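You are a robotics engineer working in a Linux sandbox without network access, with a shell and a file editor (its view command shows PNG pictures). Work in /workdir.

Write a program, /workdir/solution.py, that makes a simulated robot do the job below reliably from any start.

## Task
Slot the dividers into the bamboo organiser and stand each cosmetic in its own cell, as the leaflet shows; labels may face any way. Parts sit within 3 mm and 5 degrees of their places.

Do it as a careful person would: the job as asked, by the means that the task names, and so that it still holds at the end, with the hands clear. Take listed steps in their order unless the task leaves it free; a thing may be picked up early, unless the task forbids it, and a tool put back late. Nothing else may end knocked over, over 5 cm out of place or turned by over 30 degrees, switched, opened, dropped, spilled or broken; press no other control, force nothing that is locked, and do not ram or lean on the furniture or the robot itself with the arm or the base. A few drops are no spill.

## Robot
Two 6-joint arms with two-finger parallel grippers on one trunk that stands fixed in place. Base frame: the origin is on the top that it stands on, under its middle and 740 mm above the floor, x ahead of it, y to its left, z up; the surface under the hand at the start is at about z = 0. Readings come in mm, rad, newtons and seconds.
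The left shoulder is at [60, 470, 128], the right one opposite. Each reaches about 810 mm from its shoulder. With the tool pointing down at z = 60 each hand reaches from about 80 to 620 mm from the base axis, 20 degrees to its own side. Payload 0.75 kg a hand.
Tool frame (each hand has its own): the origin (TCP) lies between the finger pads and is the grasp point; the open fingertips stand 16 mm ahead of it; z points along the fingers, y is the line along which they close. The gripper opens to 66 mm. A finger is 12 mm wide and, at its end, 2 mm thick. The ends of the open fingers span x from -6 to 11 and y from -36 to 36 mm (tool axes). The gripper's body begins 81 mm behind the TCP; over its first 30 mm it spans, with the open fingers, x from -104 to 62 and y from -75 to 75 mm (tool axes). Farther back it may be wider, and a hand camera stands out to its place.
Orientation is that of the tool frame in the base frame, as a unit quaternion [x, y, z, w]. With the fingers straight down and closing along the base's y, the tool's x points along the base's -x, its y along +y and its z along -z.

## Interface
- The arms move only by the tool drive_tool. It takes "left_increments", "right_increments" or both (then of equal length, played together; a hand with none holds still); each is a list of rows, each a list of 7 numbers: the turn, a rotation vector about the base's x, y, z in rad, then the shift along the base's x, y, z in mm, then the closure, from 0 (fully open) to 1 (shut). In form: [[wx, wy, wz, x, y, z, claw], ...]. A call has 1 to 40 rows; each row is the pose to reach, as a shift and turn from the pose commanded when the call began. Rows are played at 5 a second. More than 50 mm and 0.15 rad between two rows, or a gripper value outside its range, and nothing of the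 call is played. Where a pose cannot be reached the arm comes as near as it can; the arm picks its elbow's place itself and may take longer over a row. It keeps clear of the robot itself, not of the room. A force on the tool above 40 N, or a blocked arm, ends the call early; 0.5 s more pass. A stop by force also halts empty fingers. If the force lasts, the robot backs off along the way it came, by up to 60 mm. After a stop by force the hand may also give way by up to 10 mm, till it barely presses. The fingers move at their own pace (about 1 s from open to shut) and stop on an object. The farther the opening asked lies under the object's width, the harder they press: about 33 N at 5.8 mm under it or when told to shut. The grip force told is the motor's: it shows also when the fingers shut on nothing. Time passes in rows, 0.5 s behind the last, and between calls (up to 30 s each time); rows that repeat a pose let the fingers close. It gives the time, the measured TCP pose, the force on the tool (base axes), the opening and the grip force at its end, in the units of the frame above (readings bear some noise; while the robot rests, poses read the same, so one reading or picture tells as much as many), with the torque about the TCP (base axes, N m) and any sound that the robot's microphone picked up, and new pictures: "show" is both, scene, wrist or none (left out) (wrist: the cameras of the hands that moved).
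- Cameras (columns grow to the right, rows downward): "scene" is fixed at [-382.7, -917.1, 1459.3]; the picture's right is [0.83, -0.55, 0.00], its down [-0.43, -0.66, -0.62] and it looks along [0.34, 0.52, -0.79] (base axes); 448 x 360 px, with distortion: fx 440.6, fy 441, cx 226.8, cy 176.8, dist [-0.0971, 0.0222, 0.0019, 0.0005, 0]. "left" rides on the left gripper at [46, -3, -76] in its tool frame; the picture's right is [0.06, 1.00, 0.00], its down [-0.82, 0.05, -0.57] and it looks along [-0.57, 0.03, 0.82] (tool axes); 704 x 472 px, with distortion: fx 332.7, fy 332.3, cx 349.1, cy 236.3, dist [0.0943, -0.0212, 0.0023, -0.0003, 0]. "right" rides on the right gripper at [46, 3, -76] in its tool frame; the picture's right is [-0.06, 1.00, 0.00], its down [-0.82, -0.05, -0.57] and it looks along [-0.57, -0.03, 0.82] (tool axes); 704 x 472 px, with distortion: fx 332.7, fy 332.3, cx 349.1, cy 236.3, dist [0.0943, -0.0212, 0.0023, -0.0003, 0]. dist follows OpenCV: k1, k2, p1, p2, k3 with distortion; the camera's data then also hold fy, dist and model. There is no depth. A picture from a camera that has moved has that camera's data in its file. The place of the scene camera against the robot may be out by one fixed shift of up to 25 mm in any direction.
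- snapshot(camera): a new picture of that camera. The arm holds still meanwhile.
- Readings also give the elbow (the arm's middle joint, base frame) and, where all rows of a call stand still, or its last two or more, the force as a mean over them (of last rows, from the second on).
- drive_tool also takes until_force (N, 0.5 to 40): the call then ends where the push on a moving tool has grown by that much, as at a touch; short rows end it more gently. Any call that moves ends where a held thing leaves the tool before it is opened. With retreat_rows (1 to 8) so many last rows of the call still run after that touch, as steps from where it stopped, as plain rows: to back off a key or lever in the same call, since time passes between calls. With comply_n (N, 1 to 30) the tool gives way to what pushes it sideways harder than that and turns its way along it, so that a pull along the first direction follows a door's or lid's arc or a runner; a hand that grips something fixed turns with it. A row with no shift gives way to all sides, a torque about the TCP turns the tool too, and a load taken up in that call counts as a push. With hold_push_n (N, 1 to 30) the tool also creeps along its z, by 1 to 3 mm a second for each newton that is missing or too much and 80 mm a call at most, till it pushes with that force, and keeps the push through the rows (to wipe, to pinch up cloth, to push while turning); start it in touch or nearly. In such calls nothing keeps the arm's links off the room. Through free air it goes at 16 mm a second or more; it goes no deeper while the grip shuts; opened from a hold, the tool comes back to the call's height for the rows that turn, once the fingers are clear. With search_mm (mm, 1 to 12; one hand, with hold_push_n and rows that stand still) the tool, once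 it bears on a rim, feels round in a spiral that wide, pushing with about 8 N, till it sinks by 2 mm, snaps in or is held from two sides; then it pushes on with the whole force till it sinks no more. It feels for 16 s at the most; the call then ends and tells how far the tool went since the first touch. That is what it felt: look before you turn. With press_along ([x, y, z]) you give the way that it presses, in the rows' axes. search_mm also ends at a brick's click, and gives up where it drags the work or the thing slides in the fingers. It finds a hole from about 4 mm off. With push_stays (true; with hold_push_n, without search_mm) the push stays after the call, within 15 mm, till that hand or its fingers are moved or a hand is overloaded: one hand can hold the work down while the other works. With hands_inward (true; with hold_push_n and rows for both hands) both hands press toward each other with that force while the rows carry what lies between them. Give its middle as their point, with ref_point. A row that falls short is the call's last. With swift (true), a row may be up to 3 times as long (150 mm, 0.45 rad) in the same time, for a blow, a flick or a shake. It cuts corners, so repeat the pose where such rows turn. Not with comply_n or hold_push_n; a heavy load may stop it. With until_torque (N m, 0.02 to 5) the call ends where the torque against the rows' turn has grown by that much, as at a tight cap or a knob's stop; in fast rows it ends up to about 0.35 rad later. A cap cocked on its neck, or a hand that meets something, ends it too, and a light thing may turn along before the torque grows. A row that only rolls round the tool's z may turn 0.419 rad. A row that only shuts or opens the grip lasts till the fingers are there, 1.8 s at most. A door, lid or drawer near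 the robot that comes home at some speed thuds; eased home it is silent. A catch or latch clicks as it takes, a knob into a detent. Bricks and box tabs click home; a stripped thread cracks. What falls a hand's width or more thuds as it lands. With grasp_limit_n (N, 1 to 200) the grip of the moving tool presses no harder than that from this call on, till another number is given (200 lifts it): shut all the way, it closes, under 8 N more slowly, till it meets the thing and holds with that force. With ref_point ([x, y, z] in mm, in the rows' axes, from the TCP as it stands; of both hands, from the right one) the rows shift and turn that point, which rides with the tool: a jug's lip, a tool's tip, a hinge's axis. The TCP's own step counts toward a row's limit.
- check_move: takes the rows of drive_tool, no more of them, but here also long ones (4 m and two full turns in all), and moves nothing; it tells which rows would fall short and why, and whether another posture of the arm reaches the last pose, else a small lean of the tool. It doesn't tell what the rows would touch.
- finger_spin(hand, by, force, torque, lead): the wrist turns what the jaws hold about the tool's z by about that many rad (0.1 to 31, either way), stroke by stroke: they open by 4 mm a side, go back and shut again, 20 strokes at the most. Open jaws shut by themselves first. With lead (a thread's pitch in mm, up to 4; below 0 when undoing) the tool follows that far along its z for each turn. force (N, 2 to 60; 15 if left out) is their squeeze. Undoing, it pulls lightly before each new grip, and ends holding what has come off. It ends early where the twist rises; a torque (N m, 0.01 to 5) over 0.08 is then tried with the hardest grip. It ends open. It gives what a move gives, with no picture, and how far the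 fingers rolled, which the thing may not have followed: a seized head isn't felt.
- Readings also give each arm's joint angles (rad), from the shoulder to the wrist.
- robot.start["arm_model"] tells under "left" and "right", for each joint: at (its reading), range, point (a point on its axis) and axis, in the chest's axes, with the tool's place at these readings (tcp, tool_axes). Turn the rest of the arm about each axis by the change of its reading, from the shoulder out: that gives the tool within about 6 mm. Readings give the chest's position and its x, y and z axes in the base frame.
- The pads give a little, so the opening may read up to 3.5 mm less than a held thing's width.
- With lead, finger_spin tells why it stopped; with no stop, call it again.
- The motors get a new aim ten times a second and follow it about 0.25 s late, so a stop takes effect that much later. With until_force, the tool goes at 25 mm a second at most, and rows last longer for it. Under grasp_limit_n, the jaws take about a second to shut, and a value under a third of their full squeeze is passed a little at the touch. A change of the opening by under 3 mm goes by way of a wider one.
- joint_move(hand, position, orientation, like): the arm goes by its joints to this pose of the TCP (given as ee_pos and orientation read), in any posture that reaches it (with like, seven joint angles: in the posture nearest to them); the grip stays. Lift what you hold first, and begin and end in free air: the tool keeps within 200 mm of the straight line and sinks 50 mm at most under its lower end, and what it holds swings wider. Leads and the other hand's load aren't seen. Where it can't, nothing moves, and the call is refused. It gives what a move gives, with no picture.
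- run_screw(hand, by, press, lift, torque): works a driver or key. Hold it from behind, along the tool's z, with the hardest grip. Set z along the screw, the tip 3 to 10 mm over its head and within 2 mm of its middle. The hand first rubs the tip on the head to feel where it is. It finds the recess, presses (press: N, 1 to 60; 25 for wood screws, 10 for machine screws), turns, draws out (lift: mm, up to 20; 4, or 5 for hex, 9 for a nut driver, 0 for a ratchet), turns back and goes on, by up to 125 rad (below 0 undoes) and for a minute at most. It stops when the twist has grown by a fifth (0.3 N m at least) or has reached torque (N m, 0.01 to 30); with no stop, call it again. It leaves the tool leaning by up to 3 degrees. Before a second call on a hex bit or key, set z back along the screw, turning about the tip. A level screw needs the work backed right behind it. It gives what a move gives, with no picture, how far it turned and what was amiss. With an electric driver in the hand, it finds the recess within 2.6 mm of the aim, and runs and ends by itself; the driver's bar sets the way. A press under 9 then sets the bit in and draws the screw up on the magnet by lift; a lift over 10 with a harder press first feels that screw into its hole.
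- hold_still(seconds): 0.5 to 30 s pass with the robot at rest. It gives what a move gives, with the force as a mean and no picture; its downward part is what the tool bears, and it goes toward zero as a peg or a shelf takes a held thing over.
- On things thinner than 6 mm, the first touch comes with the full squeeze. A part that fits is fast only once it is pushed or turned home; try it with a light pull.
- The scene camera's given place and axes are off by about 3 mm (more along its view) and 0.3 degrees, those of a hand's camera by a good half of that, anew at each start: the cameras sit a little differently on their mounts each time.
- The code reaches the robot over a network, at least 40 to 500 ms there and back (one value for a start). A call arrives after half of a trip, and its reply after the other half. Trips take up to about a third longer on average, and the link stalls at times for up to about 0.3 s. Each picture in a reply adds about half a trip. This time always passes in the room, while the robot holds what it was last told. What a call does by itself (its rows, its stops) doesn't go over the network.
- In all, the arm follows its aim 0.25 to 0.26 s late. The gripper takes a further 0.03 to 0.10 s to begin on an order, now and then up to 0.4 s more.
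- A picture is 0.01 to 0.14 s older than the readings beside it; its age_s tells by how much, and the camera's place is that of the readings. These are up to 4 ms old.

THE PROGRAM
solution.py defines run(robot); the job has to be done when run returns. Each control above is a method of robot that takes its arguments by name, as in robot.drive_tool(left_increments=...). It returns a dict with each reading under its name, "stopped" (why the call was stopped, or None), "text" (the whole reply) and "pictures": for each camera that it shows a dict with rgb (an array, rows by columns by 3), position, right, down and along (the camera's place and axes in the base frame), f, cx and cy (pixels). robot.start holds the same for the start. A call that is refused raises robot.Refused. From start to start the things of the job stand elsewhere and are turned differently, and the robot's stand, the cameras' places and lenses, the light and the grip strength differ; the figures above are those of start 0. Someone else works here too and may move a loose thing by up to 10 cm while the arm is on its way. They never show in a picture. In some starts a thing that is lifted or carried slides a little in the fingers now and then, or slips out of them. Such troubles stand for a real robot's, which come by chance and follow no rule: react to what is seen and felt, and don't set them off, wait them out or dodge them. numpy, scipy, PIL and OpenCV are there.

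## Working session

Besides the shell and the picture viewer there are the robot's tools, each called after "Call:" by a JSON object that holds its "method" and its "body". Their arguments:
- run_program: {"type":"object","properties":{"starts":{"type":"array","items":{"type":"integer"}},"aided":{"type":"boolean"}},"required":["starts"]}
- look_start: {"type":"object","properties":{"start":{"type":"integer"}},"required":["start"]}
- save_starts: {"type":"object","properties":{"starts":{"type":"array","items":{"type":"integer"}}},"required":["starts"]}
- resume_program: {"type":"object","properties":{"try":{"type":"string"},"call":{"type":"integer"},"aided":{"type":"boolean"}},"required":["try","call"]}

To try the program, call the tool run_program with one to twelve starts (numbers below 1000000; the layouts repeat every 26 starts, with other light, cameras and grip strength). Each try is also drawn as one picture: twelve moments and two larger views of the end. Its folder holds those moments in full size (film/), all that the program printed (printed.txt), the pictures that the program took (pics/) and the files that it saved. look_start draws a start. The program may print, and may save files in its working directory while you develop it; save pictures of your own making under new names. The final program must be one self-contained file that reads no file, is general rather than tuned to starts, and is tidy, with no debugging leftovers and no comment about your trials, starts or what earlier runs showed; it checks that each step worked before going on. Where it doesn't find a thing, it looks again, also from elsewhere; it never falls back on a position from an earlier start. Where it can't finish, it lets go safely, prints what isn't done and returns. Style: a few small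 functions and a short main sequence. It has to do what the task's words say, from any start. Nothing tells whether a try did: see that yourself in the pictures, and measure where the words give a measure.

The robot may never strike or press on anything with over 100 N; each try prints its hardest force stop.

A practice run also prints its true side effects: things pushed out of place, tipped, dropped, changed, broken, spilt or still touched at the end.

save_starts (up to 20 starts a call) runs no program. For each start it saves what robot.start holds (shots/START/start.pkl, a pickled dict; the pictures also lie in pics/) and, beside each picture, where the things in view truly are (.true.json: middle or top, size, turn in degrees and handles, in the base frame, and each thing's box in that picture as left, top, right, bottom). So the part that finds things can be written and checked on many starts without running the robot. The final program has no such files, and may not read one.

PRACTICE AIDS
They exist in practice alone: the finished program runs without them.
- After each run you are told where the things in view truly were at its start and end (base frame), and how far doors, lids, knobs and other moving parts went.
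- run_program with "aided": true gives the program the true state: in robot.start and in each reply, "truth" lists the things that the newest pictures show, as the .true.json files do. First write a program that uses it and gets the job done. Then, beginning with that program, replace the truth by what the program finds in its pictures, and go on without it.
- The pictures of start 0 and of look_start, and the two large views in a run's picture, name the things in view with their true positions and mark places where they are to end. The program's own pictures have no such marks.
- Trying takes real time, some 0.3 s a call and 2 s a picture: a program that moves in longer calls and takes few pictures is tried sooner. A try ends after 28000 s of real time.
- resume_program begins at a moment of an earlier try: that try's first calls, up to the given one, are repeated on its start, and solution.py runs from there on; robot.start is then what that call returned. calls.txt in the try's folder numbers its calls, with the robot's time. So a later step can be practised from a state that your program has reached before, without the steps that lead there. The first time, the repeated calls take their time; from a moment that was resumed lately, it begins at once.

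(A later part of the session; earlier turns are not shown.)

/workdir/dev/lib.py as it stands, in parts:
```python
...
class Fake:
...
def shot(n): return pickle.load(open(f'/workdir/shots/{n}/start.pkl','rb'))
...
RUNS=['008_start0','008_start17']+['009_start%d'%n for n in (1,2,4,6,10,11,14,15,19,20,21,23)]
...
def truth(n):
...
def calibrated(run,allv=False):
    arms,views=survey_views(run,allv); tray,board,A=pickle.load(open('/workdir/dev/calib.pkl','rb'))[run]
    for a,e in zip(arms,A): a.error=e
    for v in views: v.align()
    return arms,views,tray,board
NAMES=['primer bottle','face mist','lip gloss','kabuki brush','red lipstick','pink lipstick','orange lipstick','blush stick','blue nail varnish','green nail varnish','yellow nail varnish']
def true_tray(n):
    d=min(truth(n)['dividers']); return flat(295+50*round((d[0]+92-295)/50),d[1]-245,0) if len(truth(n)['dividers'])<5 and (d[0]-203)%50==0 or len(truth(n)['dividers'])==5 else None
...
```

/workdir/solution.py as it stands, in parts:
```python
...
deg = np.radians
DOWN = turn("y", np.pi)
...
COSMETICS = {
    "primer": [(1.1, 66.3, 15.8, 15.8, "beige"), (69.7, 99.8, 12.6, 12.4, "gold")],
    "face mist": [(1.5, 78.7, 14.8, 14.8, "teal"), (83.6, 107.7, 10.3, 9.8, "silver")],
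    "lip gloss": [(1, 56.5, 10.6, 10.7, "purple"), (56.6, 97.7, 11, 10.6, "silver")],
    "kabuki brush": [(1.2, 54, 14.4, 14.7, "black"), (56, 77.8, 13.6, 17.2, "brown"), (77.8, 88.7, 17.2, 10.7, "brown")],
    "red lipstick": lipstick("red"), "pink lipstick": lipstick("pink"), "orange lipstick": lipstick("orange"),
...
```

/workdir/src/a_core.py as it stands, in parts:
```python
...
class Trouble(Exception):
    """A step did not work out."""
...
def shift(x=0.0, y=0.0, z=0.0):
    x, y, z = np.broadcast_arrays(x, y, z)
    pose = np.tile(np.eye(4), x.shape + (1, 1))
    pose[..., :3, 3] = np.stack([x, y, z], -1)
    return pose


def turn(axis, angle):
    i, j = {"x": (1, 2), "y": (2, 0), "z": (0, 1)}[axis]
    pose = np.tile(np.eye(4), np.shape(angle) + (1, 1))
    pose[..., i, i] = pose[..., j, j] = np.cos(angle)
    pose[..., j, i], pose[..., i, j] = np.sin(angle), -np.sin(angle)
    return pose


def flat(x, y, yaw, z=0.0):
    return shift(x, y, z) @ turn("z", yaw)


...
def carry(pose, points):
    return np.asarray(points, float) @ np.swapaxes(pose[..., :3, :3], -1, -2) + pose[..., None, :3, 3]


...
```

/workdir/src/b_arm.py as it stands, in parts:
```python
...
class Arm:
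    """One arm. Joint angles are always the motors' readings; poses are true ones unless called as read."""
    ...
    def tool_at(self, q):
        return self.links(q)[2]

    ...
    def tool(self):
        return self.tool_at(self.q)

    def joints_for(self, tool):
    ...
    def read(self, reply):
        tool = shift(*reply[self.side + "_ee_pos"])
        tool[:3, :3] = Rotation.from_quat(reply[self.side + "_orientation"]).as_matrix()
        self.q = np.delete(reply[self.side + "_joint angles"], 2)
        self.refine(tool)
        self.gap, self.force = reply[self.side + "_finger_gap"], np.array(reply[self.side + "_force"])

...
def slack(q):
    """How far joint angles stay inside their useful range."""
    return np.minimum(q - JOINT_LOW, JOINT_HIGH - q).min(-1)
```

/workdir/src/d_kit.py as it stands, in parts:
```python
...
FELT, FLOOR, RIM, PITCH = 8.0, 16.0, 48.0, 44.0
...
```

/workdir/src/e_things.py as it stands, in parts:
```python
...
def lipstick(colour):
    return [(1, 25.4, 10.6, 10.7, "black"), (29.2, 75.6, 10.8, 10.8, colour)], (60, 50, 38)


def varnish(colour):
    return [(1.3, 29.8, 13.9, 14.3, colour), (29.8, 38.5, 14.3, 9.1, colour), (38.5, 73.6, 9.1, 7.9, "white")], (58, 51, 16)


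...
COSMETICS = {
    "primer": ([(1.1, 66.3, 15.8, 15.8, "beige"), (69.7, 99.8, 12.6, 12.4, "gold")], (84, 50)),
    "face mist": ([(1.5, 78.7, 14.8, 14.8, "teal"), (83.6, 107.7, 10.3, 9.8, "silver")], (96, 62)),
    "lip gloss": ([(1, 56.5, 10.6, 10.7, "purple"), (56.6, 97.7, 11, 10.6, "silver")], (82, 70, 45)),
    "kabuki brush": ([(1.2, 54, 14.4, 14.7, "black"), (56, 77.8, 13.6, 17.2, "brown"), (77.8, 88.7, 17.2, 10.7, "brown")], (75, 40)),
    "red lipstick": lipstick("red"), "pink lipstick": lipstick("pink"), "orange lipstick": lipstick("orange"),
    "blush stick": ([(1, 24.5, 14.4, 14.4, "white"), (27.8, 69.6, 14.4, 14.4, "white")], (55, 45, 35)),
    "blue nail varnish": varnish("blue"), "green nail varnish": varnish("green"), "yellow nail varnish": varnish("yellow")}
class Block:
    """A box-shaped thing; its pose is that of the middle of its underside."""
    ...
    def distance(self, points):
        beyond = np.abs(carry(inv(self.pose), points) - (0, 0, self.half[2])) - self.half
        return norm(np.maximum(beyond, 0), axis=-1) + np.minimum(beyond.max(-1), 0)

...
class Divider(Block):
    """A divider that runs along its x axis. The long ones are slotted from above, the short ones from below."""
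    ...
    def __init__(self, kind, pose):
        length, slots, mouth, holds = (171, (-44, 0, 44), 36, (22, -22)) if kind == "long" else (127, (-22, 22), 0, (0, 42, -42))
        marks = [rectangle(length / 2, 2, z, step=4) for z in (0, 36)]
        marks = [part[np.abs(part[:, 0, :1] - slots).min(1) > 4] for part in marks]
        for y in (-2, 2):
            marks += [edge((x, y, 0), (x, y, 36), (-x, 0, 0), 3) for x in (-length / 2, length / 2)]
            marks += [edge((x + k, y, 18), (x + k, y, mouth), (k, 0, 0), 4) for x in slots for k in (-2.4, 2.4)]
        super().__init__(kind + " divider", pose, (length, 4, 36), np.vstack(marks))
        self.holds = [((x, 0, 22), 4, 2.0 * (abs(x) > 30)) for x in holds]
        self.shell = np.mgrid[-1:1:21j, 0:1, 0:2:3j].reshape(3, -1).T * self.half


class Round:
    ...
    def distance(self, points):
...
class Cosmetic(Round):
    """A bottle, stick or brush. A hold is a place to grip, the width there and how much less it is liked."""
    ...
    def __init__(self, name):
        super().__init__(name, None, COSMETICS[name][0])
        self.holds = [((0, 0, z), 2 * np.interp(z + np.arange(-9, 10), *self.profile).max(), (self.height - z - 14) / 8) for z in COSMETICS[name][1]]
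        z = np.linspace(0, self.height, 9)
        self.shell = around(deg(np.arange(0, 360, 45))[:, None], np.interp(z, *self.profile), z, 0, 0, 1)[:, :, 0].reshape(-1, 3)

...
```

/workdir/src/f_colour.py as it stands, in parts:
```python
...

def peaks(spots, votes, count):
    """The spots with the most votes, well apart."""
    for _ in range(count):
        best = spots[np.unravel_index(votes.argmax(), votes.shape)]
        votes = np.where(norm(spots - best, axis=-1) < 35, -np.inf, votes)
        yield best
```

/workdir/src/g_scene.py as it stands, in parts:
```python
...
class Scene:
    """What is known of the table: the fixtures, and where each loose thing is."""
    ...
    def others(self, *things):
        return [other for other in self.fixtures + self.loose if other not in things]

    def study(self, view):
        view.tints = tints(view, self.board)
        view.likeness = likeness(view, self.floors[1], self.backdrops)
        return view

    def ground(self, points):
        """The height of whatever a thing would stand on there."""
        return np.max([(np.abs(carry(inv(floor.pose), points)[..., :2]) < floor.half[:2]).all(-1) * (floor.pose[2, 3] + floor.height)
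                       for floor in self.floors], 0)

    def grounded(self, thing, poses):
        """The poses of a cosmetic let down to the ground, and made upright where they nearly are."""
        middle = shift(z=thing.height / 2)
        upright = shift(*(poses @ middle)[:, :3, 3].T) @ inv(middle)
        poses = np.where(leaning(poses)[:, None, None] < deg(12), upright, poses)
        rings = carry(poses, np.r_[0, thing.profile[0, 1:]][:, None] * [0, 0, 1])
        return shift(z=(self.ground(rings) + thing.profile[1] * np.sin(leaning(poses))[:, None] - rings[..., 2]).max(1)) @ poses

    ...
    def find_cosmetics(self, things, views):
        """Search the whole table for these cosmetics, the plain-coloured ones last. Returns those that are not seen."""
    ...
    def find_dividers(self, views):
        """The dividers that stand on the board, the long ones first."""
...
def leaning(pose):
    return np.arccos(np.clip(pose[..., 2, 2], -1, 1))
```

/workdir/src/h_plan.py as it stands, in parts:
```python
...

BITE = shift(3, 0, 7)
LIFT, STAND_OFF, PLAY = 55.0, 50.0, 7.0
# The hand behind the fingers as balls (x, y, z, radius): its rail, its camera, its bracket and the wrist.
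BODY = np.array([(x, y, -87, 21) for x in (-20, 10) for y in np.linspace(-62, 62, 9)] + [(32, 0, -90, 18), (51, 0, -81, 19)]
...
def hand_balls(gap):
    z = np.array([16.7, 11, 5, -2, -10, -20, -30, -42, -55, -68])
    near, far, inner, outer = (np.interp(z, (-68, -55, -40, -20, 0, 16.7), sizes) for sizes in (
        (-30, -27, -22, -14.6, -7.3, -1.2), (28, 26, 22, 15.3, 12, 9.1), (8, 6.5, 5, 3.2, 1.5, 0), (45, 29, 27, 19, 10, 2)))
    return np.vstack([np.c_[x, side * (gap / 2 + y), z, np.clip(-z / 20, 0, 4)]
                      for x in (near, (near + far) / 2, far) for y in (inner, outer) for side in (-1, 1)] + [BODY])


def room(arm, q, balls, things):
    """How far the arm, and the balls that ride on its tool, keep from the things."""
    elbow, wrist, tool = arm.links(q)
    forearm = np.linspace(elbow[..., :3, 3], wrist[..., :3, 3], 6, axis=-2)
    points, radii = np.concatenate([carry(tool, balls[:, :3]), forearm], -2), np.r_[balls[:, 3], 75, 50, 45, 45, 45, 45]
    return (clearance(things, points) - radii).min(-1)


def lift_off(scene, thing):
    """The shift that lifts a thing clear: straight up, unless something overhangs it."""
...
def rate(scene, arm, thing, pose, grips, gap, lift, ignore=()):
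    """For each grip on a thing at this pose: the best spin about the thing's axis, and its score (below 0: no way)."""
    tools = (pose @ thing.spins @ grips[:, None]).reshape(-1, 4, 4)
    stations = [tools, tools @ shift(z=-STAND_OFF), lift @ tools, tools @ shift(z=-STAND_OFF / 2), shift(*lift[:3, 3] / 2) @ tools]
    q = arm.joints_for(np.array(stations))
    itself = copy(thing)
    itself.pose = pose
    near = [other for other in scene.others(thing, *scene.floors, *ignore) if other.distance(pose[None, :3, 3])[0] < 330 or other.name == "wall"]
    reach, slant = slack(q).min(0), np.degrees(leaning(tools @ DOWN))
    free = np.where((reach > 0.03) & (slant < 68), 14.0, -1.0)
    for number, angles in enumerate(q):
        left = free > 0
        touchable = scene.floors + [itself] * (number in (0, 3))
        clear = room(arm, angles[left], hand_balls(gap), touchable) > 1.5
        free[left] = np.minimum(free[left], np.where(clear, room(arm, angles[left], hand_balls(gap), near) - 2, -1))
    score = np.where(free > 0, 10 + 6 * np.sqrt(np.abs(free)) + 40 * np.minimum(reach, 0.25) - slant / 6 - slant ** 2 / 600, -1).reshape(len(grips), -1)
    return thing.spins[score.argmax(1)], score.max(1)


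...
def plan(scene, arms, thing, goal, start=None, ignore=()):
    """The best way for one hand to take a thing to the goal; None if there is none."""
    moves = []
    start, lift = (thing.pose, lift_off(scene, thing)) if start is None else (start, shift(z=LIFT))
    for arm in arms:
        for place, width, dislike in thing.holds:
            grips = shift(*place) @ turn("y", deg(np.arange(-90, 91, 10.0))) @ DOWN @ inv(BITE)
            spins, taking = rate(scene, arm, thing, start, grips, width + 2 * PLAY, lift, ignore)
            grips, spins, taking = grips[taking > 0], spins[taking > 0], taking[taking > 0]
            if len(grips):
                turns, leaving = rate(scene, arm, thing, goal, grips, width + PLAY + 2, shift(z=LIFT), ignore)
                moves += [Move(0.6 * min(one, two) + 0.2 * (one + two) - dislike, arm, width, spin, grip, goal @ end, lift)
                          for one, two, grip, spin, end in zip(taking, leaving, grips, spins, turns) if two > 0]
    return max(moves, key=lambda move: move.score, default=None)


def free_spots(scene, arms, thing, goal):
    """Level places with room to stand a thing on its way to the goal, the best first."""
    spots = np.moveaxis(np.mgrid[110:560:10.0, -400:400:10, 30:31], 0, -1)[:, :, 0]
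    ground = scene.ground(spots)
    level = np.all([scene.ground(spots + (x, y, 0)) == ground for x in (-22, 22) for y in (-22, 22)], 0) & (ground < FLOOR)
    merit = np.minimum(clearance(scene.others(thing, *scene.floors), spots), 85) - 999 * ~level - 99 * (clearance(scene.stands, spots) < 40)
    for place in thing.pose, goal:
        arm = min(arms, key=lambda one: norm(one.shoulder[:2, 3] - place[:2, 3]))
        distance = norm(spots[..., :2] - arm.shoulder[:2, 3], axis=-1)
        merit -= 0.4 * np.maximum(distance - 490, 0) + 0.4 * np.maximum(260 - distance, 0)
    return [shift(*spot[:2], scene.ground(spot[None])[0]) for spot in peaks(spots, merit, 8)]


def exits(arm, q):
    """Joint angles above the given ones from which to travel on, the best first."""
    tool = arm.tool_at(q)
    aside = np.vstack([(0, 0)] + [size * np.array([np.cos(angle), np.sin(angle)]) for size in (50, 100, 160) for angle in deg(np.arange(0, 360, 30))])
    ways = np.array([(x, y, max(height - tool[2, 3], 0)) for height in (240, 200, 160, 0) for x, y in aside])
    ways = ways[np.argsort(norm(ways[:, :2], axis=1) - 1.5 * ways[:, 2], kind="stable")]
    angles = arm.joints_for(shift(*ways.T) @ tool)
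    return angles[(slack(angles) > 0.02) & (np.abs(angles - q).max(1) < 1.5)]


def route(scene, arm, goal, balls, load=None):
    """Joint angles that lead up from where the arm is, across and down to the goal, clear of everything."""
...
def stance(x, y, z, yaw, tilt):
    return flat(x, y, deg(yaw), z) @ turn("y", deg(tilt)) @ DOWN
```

```bash
cd /workdir && python - <<'E'
s=open('src/h_plan.py').read()
s=s.replace('''def exits(arm, q):''','''def by_way_of_spot(scene, arms, thing, goal, onward=True):
    """The best move to a free spot from which a thing can go on to the goal, and the score of the worse leg."""
    best = None, -np.inf
    for spot in free_spots(scene, arms, thing, goal):
        first = plan(scene, arms, thing, spot)
        second = plan(scene, arms, thing, goal, spot) if first and onward else first
        if second and min(first.score, second.score) > best[1]:
            best = first, min(first.score, second.score)
        if best[1] > GOOD:
            break
    return best


def next_move(scene, arms, thing, goal, movable):
    """What to move next, and how, to get a thing to its goal: directly, by way of a free spot, or after clearing the way."""
    direct = plan(scene, arms, thing, goal)
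    if direct and direct.score > GOOD:
        return thing, direct
    first, score = by_way_of_spot(scene, arms, thing, goal) if isinstance(thing, Cosmetic) else (None, -np.inf)
    if direct and direct.score > max(score - 5, FAIR):
        return thing, direct
    if score > FAIR:
        return thing, first
    sites = np.array([thing.pose[:3, 3], goal[:3, 3]]) + (0, 0, 40)
    for other in sorted((one for one in movable if one is not thing), key=lambda one: one.distance(sites).min())[:4]:
        freed = plan(scene, arms, thing, goal, ignore=[other])
        if freed and freed.score > (direct.score + 3 if direct else 0) and (aside := by_way_of_spot(scene, arms, other, other.pose, False)[0]):
            return other, aside
    if direct or first:
        return thing, direct or first
    raise Trouble(f"there is no way to move the {thing.name}")


def exits(arm, q):''')
s=s.replace("LIFT, STAND_OFF, PLAY = 55.0, 50.0, 7.0","LIFT, STAND_OFF, PLAY = 55.0, 50.0, 7.0\nGOOD, FAIR = 26.0, 16.0")
open('src/h_plan.py','w').write(s)
E
cat > dev/w2.py <<'E'
from lib import *
import lib,time
KEY=dict(zip(COSMETICS,NAMES))
def goals(S,D,C):
    G=[S.tray@flat(x,0,deg(90),FLOOR) for x in(22,-22)]+[S.tray@flat(0,y,0,FLOOR) for y in(-44,0,44)]
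    cell={n:S.tray@shift(44-44*(k//4),66-44*(k%4),FLOOR) for k,n in enumerate(COSMETICS)}
    return list(zip(D,G))+[(c,cell[c.name]) for c in C]
def world(n):
    run=[r for r in RUNS if r.endswith('start%d'%n)]
    if run:
        arms,views,tray,board=calibrated(run[0]); lib.calibrate=lambda a,v:(tray,board); S=Scene(arms,views)
        f=f'/workdir/dev/world{n}.pkl'
        if not os.path.exists(f):
            for v in views: S.study(v)
            D=S.find_dividers(views); S.loose=list(D); C=[Cosmetic(k) for k in COSMETICS]; print(S.find_cosmetics(C,views)); pickle.dump([t.pose for t in D+C],open(f,'wb'))
        P=pickle.load(open(f,'rb')); D=[Divider('long' if k<2 else 'short',P[k]) for k in range(5)]; C=[Cosmetic(k) for k in COSMETICS]
        for c,p in zip(C,P[5:]): c.pose=p
    else:
        F=Fake(shot(n)); arms=[Arm(F,s) for s in('left','right')]; T=truth(n); tray=true_tray(n)
        lib.calibrate=lambda a,v:(tray,tray@shift(20)); S=Scene(arms,[])
        D=[Divider('long' if k<2 else 'short',tray@flat(-92+54*k,245,deg(90),8)) for k in range(5)]; C=[]
        for name in COSMETICS:
            t=T.get(KEY[name])
            if t: c=Cosmetic(name); C.append(c); c.pose=shift(*t['centre'][:2],t['foot_top_z'][0])
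    S.loose=D+C; S.stands=[Block('stand',d.pose,(110,20,12)) for d in D]
    return arms,S,D,C
def dry(n):
    arms,S,D,C=world(n); out=[]; t0=time.time(); todo=goals(S,D,C); wishes=[]
    lib.note=lambda *w: wishes.append(w[1:3]) if w[0]=='route' else None
    for a in arms: a.q=a.joints_for(stance(330,-400*a.sign,280,0,0))
    for k,(th,goal) in enumerate(todo):
        for it in range(5):
            try: who,m=next_move(S,arms,th,goal,[t for t,_ in todo[k:] if t in C])
            except Trouble as e: out.append('FAIL '+th.name); th.pose=goal; break
            a=m.arm; tool=who.pose@m.spin@m.grip; end=m.goal@m.grip; fin=who is th and norm(m.goal[:3,3]-goal[:3,3])<1
            sl=lambda t:np.degrees(leaning(t@DOWN))
            try:
                route(S,a,a.joints_for(tool@shift(z=-STAND_OFF)),hand_balls(m.width+14)); a.q=a.joints_for(m.lift@tool)
                load=carry(inv(tool)@who.pose,who.shell); route(S,a,a.joints_for(shift(z=LIFT)@end),np.vstack([hand_balls(m.width),np.c_[load,0*load[:,0]]]),who)
            except Trouble: out.append('NOROUTE')
            a.q=a.joints_for(end@shift(z=-STAND_OFF)); who.pose=m.goal
            if m.score<GOOD or not fin or sl(end)>25: out.append('%s%s%s %s%.0f(%.0f,%.0f)'%('' if who is th else '!',who.name[:5],'' if fin else '>spot',a.side[0],m.score,sl(tool),sl(end)))
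            if fin: break
        else: out.append('LOOP')
    print(n,'%.0fs'%(time.time()-t0),*out,'| routes',[w for w in wishes if w!=(22,0)],flush=True)
if __name__=='__main__':
    for n in map(int,sys.argv[1:]): dry(n)
E
cd dev && export OMP_NUM_THREADS=1 OPENBLAS_NUM_THREADS=1 && (timeout 500 python w2.py 0 2 14 & timeout 500 python w2.py 15 17 3; wait)
```

```text
[]
15 24s prime r36(30,30) red l r34(30,30) FAIL pink lipstick FAIL orange lipstick FAIL blush stick | routes []
[]
0 25s blue  r27(50,40) | routes [(22, 1), (22, 1)]
[]
17 30s prime r36(30,30) FAIL blue nail varnish FAIL yellow nail varnish | routes []
[]
2 33s prime r36(30,30) kabuk>spot r23(11,60) | routes []
3 21s face  r36(30,30) red l r31(40,40) pink  r32(30,30) blue  r35(30,30) | routes []
[]
14 24s prime l33(40,40) FAIL face mist blue  r35(30,30) | routes []
```

```bash
cd /workdir && sed -i 's/BITE = shift(3, 0, 7)/BITE = shift(3, 0, 10)/' src/h_plan.py && sed -i 's/(60, 50, 38)/(58, 48, 38)/; s/(58, 51, 16)/(56, 49, 16)/; s/(84, 50))/(82, 50))/; s/(96, 62))/(93, 62))/; s/(82, 70, 45))/(80, 68, 45))/; s/(75, 40))/(72, 40))/; s/(55, 45, 35))/(52, 43, 35))/; s/(x, 0, 22), 4/(x, 0, 19), 4/; s/self.height - z - 14/self.height - z - 17/; s/np.arange(-9, 10)/np.arange(-7, 11)/' src/e_things.py
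cat > dev/w3.py <<'E'
from w2 import *
for n,name in ((15,'pink lipstick'),(15,'blush stick'),(14,'face mist'),(17,'blue nail varnish'),(2,'kabuki brush')):
    arms,S,D,C=world(n); G=goals(S,D,C)
    for t,g in G:
        if t.name==name: break
        t.pose=g
    lift=lift_off(S,t); print(n,name,t.pose[:3,3],t.pose[:3,2],lift[:3,3])
    for a in arms:
        for place,w,_ in t.holds:
            grips=shift(*place)@turn('y',deg(np.arange(-90,91,10.)))@DOWN@inv(BITE)
            s=rate(S,a,t,t.pose,grips,w+14,lift)[1]
            if s.max()>0: print('  ',a.side,place[2],s.round().astype(int))
    a=arms[1]; print('   put ',rate(S,a,t,shift(200,-200,0),grips,w+9,shift(z=55),C)[1].round().astype(int),[p[:2,3].tolist() for p in free_spots(S,arms,t,g)])
E
cd dev && python w3.py
```

```text
15 pink lipstick [213.18  77.57  12.11] [-1.   -0.01 -0.01] [ 0.  0. 55.]
   left 58 [33 -1 -1 -1 -1 -1 -1 -1 -1 -1 -1 -1 -1 -1 -1 -1 28 40 42]
   left 48 [40 -1 -1 -1 -1 -1 -1 -1 -1 -1 -1 -1 -1 -1 -1 -1 35 40 42]
   left 38 [42 -1 -1 -1 -1 -1 -1 -1 -1 -1 -1 -1 -1 -1 -1 -1 38 40 42]
   right 58 [33 -1 -1 -1 -1 -1 -1 -1 -1 -1 -1 -1 -1 -1 -1 -1 -1 35 42]
   right 48 [40 -1 -1 -1 -1 -1 -1 -1 -1 -1 -1 -1 -1 -1 -1 -1 -1 40 42]
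   right 38 [42 -1 -1 -1 -1 -1 -1 -1 -1 -1 -1 -1 -1 -1 -1 -1 -1 40 42]
   put  [-1 -1 -1 26 30 33 36 38 41 42 41 38 36 33 30 -1 -1 -1 -1] [[140.0, 30.0], [190.0, 240.0], [300.0, 360.0], [340.0, 360.0], [380.0, 360.0], [420.0, 360.0], [460.0, 360.0], [540.0, 380.0]]
15 blush stick [ 276.25 -352.54   14.91] [-0.02 -1.   -0.  ] [ 0.  0. 55.]
   right 52 [30 -1 -1 -1 -1 -1 -1 -1 -1 -1 -1 -1 -1 -1 -1 -1 -1 -1 31]
   right 43 [31 -1 -1 -1 -1 -1 -1 -1 -1 -1 -1 -1 -1 -1 -1 -1 -1 -1 31]
   right 35 [31 -1 -1 -1 -1 -1 -1 -1 -1 -1 -1 -1 -1 -1 -1 -1 -1 -1 31]
   put  [-1 -1 -1 26 30 33 36 38 41 42 41 38 36 33 30 -1 -1 -1 -1] [[110.0, -210.0], [110.0, -170.0], [110.0, -130.0], [110.0, -90.0], [130.0, -60.0], [140.0, -190.0], [140.0, -150.0], [140.0, -110.0]]
14 face mist [216.79  -0.61  14.65] [-1.   -0.01  0.01] [ 0.  0. 55.]
   left 62 [-1 -1 -1 -1 -1 -1 -1 -1 -1 -1 -1 -1 -1 -1 -1 -1 -1 -1 31]
   right 62 [-1 -1 -1 -1 -1 -1 -1 -1 -1 -1 -1 -1 -1 -1 -1 -1 -1 -1 31]
   put  [-1 -1 -1 26 30 33 36 38 41 42 41 38 36 33 30 26 -1 -1 -1] [[180.0, -40.0], [180.0, 0.0], [180.0, -80.0], [150.0, -20.0], [150.0, -60.0], [140.0, -130.0], [110.0, -150.0], [110.0, -20.0]]
17 blue nail varnish [ 354.42 -357.98   11.68] [ 0.03 -0.84  0.54] [ 0. 18. 55.]
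   right 56 [23 -1 -1 -1 -1 -1 -1 -1 -1 -1 -1 -1 -1 -1 -1 -1 -1 -1 20]
   right 49 [30 25 -1 -1 -1 -1 -1 -1 -1 -1 -1 -1 -1 -1 -1 -1 -1 25 29]
   right 16 [31 33 -1 -1 -1 -1 -1 -1 -1 -1 -1 -1 -1 -1 -1 -1 34 34 32]
   put  [-1 -1 -1 -1 30 33 36 38 41 42 41 38 36 33 -1 -1 -1 -1 -1] [[140.0, -10.0], [180.0, 0.0], [140.0, 30.0], [160.0, -40.0], [180.0, 40.0], [130.0, -60.0], [120.0, 60.0], [160.0, 70.0]]
2 kabuki brush [ 448.71 -348.87   12.15] [-0.01 -0.77  0.64] [ 0.  0. 55.]
   right 72 [21 24 20 -1 -1 -1 -1 -1 -1 -1 -1 -1 -1 -1 -1 -1 24 23 17]
   right 40 [33 36 38 33 -1 -1 -1 -1 -1 -1 -1 -1 -1 -1 -1 31 38 36 33]
   put  [-1 -1 -1 26 30 33 36 38 41 42 41 38 36 33 30 -1 -1 -1 -1] [[110.0, -210.0], [140.0, -20.0], [150.0, -220.0], [170.0, 0.0], [190.0, -240.0], [430.0, -180.0], [450.0, -320.0], [450.0, -210.0]]
```

```bash
cd /workdir && python - <<'E'
s=open('src/h_plan.py').read()
old=s[s.index("def by_way_of_spot("):s.index("def next_move(")]
s=s.replace(old,'''def stopovers(scene, arms, thing, goal):
    """Poses to leave a thing in, each with the pose to take it to next and a handicap.

    A fallen thing that can only be gripped from straight above is first laid down somewhere more open.
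    """
    spots = free_spots(scene, arms, thing, goal)
    yield from ((spot, goal, 0) for spot in spots)
    if leaning(thing.pose) > 0.01:
        for spot, yaw in product(spots[:5], deg(np.arange(0, 360, 45))):
            lying = scene.grounded(thing, (spot @ turn("z", yaw) @ turn("y", deg(90)) @ shift(z=-thing.height / 2))[None])[0]
            if np.ptp(scene.ground(carry(lying, 1.2 * thing.shell - (0, 0, 10)))) == 0:
                yield lying, spot, 5


def by_way_of_spot(scene, arms, thing, goal, onward=True):
    """The best move to a place from which a thing can go on, and the score of the worse of the two legs."""
    best = None, -np.inf
    for stop, then, handicap in stopovers(scene, arms, thing, goal):
        if best[1] > GOOD - handicap:
            break
        first = plan(scene, arms, thing, stop)
        second = plan(scene, arms, thing, then, stop) if first and onward else first
        if second and min(first.score, second.score) - handicap > best[1]:
            best = first, min(first.score, second.score) - handicap
    return best


''')
s=s.replace("(slant < 68)","(slant < 62)")
s=s.replace("        merit -= 0.4 * np.maximum(distance - 490, 0) + 0.4 * np.maximum(260 - distance, 0)\n","        merit -= 0.4 * np.maximum(np.abs(distance - 380) - 110, 0) + 0.02 * norm(spots - place[:3, 3], axis=-1)\n")
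s=s.replace("peaks(spots, merit, 8)","peaks(spots, merit, 8, 55)")
open('src/h_plan.py','w').write(s)
s=open('src/f_colour.py').read()
s=s.replace("def peaks(spots, votes, count):","def peaks(spots, votes, count, apart=35):").replace("axis=-1) < 35, -np.inf","axis=-1) < apart, -np.inf")
open('src/f_colour.py','w').write(s)
s=open('dev/w2.py').read()
s=s.replace("'' if fin else '>spot'","'' if fin else '>lie' if leaning(m.goal)>.1 else '>spot'")
open('dev/w2.py','w').write(s)
E
cd dev && export OMP_NUM_THREADS=1 OPENBLAS_NUM_THREADS=1 && (timeout 560 python w2.py 2 14 0 1 4 5 6 7 8 9 10 11 12 & timeout 560 python w2.py 15 17 13 16 18 19 20 21 22 23 24 25 3; wait) | grep -v '^\[\]'
```

```text
15 33s prime r36(30,30) red l r35(30,30) pink >lie l40(1,0) pink  l25(40,50) orang l30(51,40) blush>lie r33(17,0) blush>spot r31(40,50) | routes [(22, 1)]
2 34s prime r36(30,30) kabuk>spot r24(11,60) | routes []
14 28s prime l33(40,40) face >lie r29(15,0) face  l29(40,50) blue  r35(30,30) | routes []
17 35s prime r36(30,30) blue >lie r32(33,0) blue  r24(42,50) yello>lie r33(19,20) yello r28(40,50) | routes []
0 25s blue  r28(50,40) | routes [(22, 1), (22, 1)]
13 23s prime r36(30,30) red l r35(30,30) | routes []
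16 19s face  r36(30,30) blue  r35(30,30) | routes []
1 28s prime r36(30,30) red l r35(30,30) FAIL pink lipstick | routes []
18 23s NOROUTE short l26(20,20) | routes []
4 22s prime r33(40,40) face  r36(30,30) red l r32(30,30) blue  r35(30,30) green r29(50,40) | routes [(22, 1), (22, 1), (22, 1)]
5 23s NOROUTE | routes []
19 39s prime>lie r39(15,0) prime r30(40,50) red l r32(40,40) pink  r34(30,30) blue  r35(30,30) | routes []
6 19s face  r36(30,30) red l l29(11,50) | routes []
20 30s face  r36(30,30) red l l34(30,30) pink >lie l42(1,0) pink  l26(30,60) blue  r35(30,30) green l30(51,40) | routes [(22, 1), (22, 1)]
7 21s | routes []
8 28s NOROUTE green r35(30,30) | routes [(14, 0)]
21 35s prime r33(40,40) red l r33(30,30) blush>spot r27(30,60) blue  r35(30,30) | routes [(22, 1)]
9 24s | routes []
22 21s prime r33(40,40) | routes []
10 26s prime r33(40,40) red l r32(30,30) blue  r35(30,30) green>lie r38(15,15) green r23(33,60) | routes []
23 28s pink  r29(42,50) yello>lie r39(15,15) yello r27(42,50) | routes [(22, 1), (22, 1)]
24 22s prime r36(30,30) face  r36(30,30) red l r35(30,30) | routes []
11 26s prime r36(30,30) FAIL yellow nail varnish | routes []
25 22s face  r36(30,30) red l l35(30,30) blue  r35(30,30) | routes []
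12 23s | routes []
3 21s face  r36(30,30) red l r32(40,40) pink  r34(30,30) blue  r35(30,30) | routes []
```

```bash
cd /workdir && cat > dev/w3.py <<'E'
from w2 import *
for n,name in ((1,'pink lipstick'),(11,'yellow nail varnish')):
    arms,S,D,C=world(n); G=goals(S,D,C)
    for t,g in G:
        if t.name==name: break
        t.pose=g
    lift=lift_off(S,t); print(n,name,t.pose[:3,3],t.pose[:3,2],lift[:3,3],S.backdrops[1].pose[:3,3],S.board[:3,3])
    a=arms[1]
    for place,w,_ in t.holds:
        for tilt in (-110,-100,-90,-80,90,100,110):
            grip=shift(*place)@turn('y',deg(tilt))@DOWN@inv(BITE); tools=t.pose@t.spins@grip; k=leaning(tools@DOWN).argmin(); tool=tools[k]; B=hand_balls(w+14)
            q=a.joints_for(tool); print('  ',place[2],tilt,'slant %.0f slack %.2f'%(np.degrees(leaning(tool@DOWN)),slack(q)),[(o.name,round(float(room(a,q,B,[o])),1)) for o in S.others() if room(a,q,B,[o])<6])
for n in (18,5,8):
    arms,S,D,C=world(n); print(n,S.tray[:2,3],[(c.name[:5],c.pose[:2,3].tolist()) for c in C if c.pose[1,3]>-150])
E
cd dev && python w3.py
```

```text
1 pink lipstick [ 281.26 -347.43   12.41] [-0.01 -1.   -0.02] [ 0.  0. 55.] [ 438.45 -497.51   84.  ] [359.98  20.98   0.  ]
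   58 -110 slant 19 slack 0.53 [('tub', -1.3), ('tub', -0.5), ('table', 2.8)]
   58 -100 slant 9 slack 0.48 [('tub', -0.2), ('tub', -6.1), ('tub', -6.5), ('table', 3.5)]
   58 -90 slant 1 slack 0.41 [('tub', -4.7), ('tub', -5.9), ('tub', -23.6), ('table', 4.3)]
   58 -80 slant 11 slack 0.39 [('tub', -8.9), ('tub', -11.9), ('tub', -25.1), ('table', 3.7)]
   58 90 slant 1 slack 0.41 [('tub', -4.5), ('tub', -6.0), ('tub', -7.6), ('table', 4.3)]
   58 100 slant 9 slack 0.49 [('tub', -1.0), ('tub', -5.9), ('table', 3.8)]
   58 110 slant 19 slack 0.54 [('tub', 1.3), ('tub', 5.9), ('table', 3.4)]
   48 -110 slant 19 slack 0.54 [('tub', 2.6), ('table', 3.0)]
   48 -100 slant 9 slack 0.49 [('tub', 0.4), ('tub', -2.8), ('tub', 3.5), ('table', 3.7)]
   48 -90 slant 1 slack 0.41 [('tub', -4.4), ('tub', -6.1), ('tub', -13.6), ('table', 4.5)]
   48 -80 slant 11 slack 0.39 [('tub', -8.7), ('tub', -11.6), ('tub', -25.3), ('table', 3.9)]
   48 90 slant 1 slack 0.41 [('tub', -4.3), ('tub', -6.2), ('tub', 2.4), ('table', 4.5)]
   48 100 slant 9 slack 0.49 [('tub', -0.8), ('tub', 3.7), ('table', 4.0)]
   48 110 slant 19 slack 0.56 [('table', 3.6)]
   38 -110 slant 19 slack 0.51 [('table', 3.2)]
   38 -100 slant 9 slack 0.50 [('tub', 1.0), ('table', 4.0)]
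   38 -90 slant 1 slack 0.41 [('tub', -4.2), ('tub', -4.5), ('tub', -3.6), ('table', 4.7)]
   38 -80 slant 11 slack 0.38 [('tub', -8.5), ('tub', -11.4), ('tub', -20.0), ('table', 4.1)]
   38 90 slant 1 slack 0.41 [('tub', -4.1), ('tub', -0.6), ('table', 4.7)]
   38 100 slant 9 slack 0.50 [('table', 4.2)]
   38 110 slant 19 slack 0.58 [('table', 3.8)]
11 yellow nail varnish [ 396.13 -353.82   16.16] [-0.36 -0.93 -0.06] [ 0. 18. 55.] [ 441.38 -506.17   84.  ] [370.04  15.08   0.  ]
   56 -110 slant 17 slack 0.63 [('tub', -2.6), ('tub', -9.7), ('tub', -13.2), ('table', 4.8)]
   56 -100 slant 7 slack 0.61 [('tub', -2.8), ('tub', -18.9), ('tub', -23.9), ('table', 5.6)]
   56 -90 slant 3 slack 0.49 [('tub', -4.6), ('tub', -27.6), ('tub', -39.9)]
   56 -80 slant 13 slack 0.41 [('tub', -9.1), ('tub', -34.5), ('tub', -54.1), ('table', 5.5)]
   56 90 slant 3 slack 0.49 [('tub', -7.7), ('tub', -21.8), ('tub', -34.6), ('table', 5.9)]
   56 100 slant 7 slack 0.60 [('tub', -2.8), ('tub', -13.2), ('tub', -24.6), ('table', 5.8)]
   56 110 slant 17 slack 0.74 [('tub', -1.8), ('tub', -5.1), ('tub', -8.4), ('table', 5.3)]
   49 -110 slant 17 slack 0.62 [('tub', -3.0), ('tub', -4.9), ('tub', -9.4), ('table', 5.2)]
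   49 -100 slant 7 slack 0.61 [('tub', -2.4), ('tub', -12.4), ('tub', -20.6), ('table', 6.0)]
   49 -90 slant 3 slack 0.49 [('tub', -4.3), ('tub', -21.1), ('tub', -33.4)]
   49 -80 slant 13 slack 0.41 [('tub', -8.7), ('tub', -28.9), ('tub', -48.5), ('table', 5.9)]
   49 90 slant 3 slack 0.49 [('tub', -7.3), ('tub', -15.9), ('tub', -33.1)]
   49 100 slant 7 slack 0.61 [('tub', -0.8), ('tub', -9.8), ('tub', -18.0)]
   49 110 slant 17 slack 0.75 [('tub', -0.8), ('tub', 1.4), ('tub', -1.8), ('table', 5.7)]
   16 -110 slant 17 slack 0.58 [('tub', 0.0), ('board', 5.6)]
   16 -100 slant 7 slack 0.65 [('tub', 3.1), ('tub', -15.3), ('board', 5.6)]
   16 -90 slant 3 slack 0.52 [('tub', -2.5), ('tub', -2.5), ('tub', -30.4), ('board', 4.6)]
   16 -80 slant 13 slack 0.41 [('tub', -6.9), ('tub', -10.1), ('tub', -45.9), ('board', 4.2)]
   16 90 slant 3 slack 0.52 [('tub', -5.5), ('tub', -5.0), ('tub', -2.2)]
   16 100 slant 7 slack 0.65 [('tub', 5.4)]
   16 110 slant 17 slack 0.80 []
18 [345. -32.] [('face ', [150.0, -32.0])]
5 [295. -32.] [('kabuk', [116.0, 12.0]), ('yello', [406.0, -74.0])]
8 [295. -32.] [('face ', [433.0, 95.0]), ('blush', [406.0, -53.0]), ('green', [87.0, -28.0]), ('yello', [124.0, -108.0])]
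```

```bash
cd /workdir && sed -i 's/np.arange(-90, 91, 10.0)/np.arange(-130, 131, 10.0)/' src/h_plan.py && cat > dev/w3.py <<'E'
from w2 import *
import w2
_r=route
def route2(S,a,goal,balls,load=None):
    try: return _r(S,a,goal,balls,load)
    except Trouble:
        print('noroute',load and load.name,a.side)
        for q in (a.q,goal): print('  ',a.tool_at(q)[:3,3],q,[(o.name,round(float(room(a,q,balls,[o])),1)) for o in S.others(load) if room(a,q,balls,[o])<22],len(exits(a,q)))
        raise
w2.route=route2
for n in sys.argv[1:]: dry(int(n))
E
cd dev && export OMP_NUM_THREADS=1 OPENBLAS_NUM_THREADS=1 && (python w3.py 18 5 8 & python w3.py 1 11 17; wait)
```

```text
noroute None left
   [330. 400. 280.] [ 0.25 -0.25  1.67 -0.    1.73  0.25] [('wall', -1.4)] 148
   [253. 238.  87.] [ 0.88 -0.07  2.14 -0.    1.07  2.45] [] 140
18 17s NOROUTE short l26(20,20) | routes []
1 25s prime r36(30,30) red l r35(30,30) pink >lie r31(19,20) pink  r30(50,40) | routes [(22, 1)]
noroute None left
   [330. 400. 280.] [ 0.25 -0.25  1.67 -0.    1.73  0.25] [('wall', -1.4)] 148
   [203. 188.  87.] [ 1.1  -0.02  2.09  0.    1.08 -0.47] [] 148
5 15s NOROUTE | routes []
11 16s prime r36(30,30) yello>lie r34(17,20) yello r28(40,50) | routes []
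noroute None left
   [330. 400. 280.] [ 0.25 -0.25  1.67 -0.    1.73  0.25] [('wall', -1.4)] 148
   [203. 188.  87.] [ 1.1  -0.02  2.09  0.    1.08 -0.47] [] 148
8 17s NOROUTE green r35(30,30) | routes [(14, 0)]
17 25s prime r36(30,30) blue >lie r32(33,0) blue  r24(42,50) yello>lie r33(19,20) yello r28(40,50) | routes []
```

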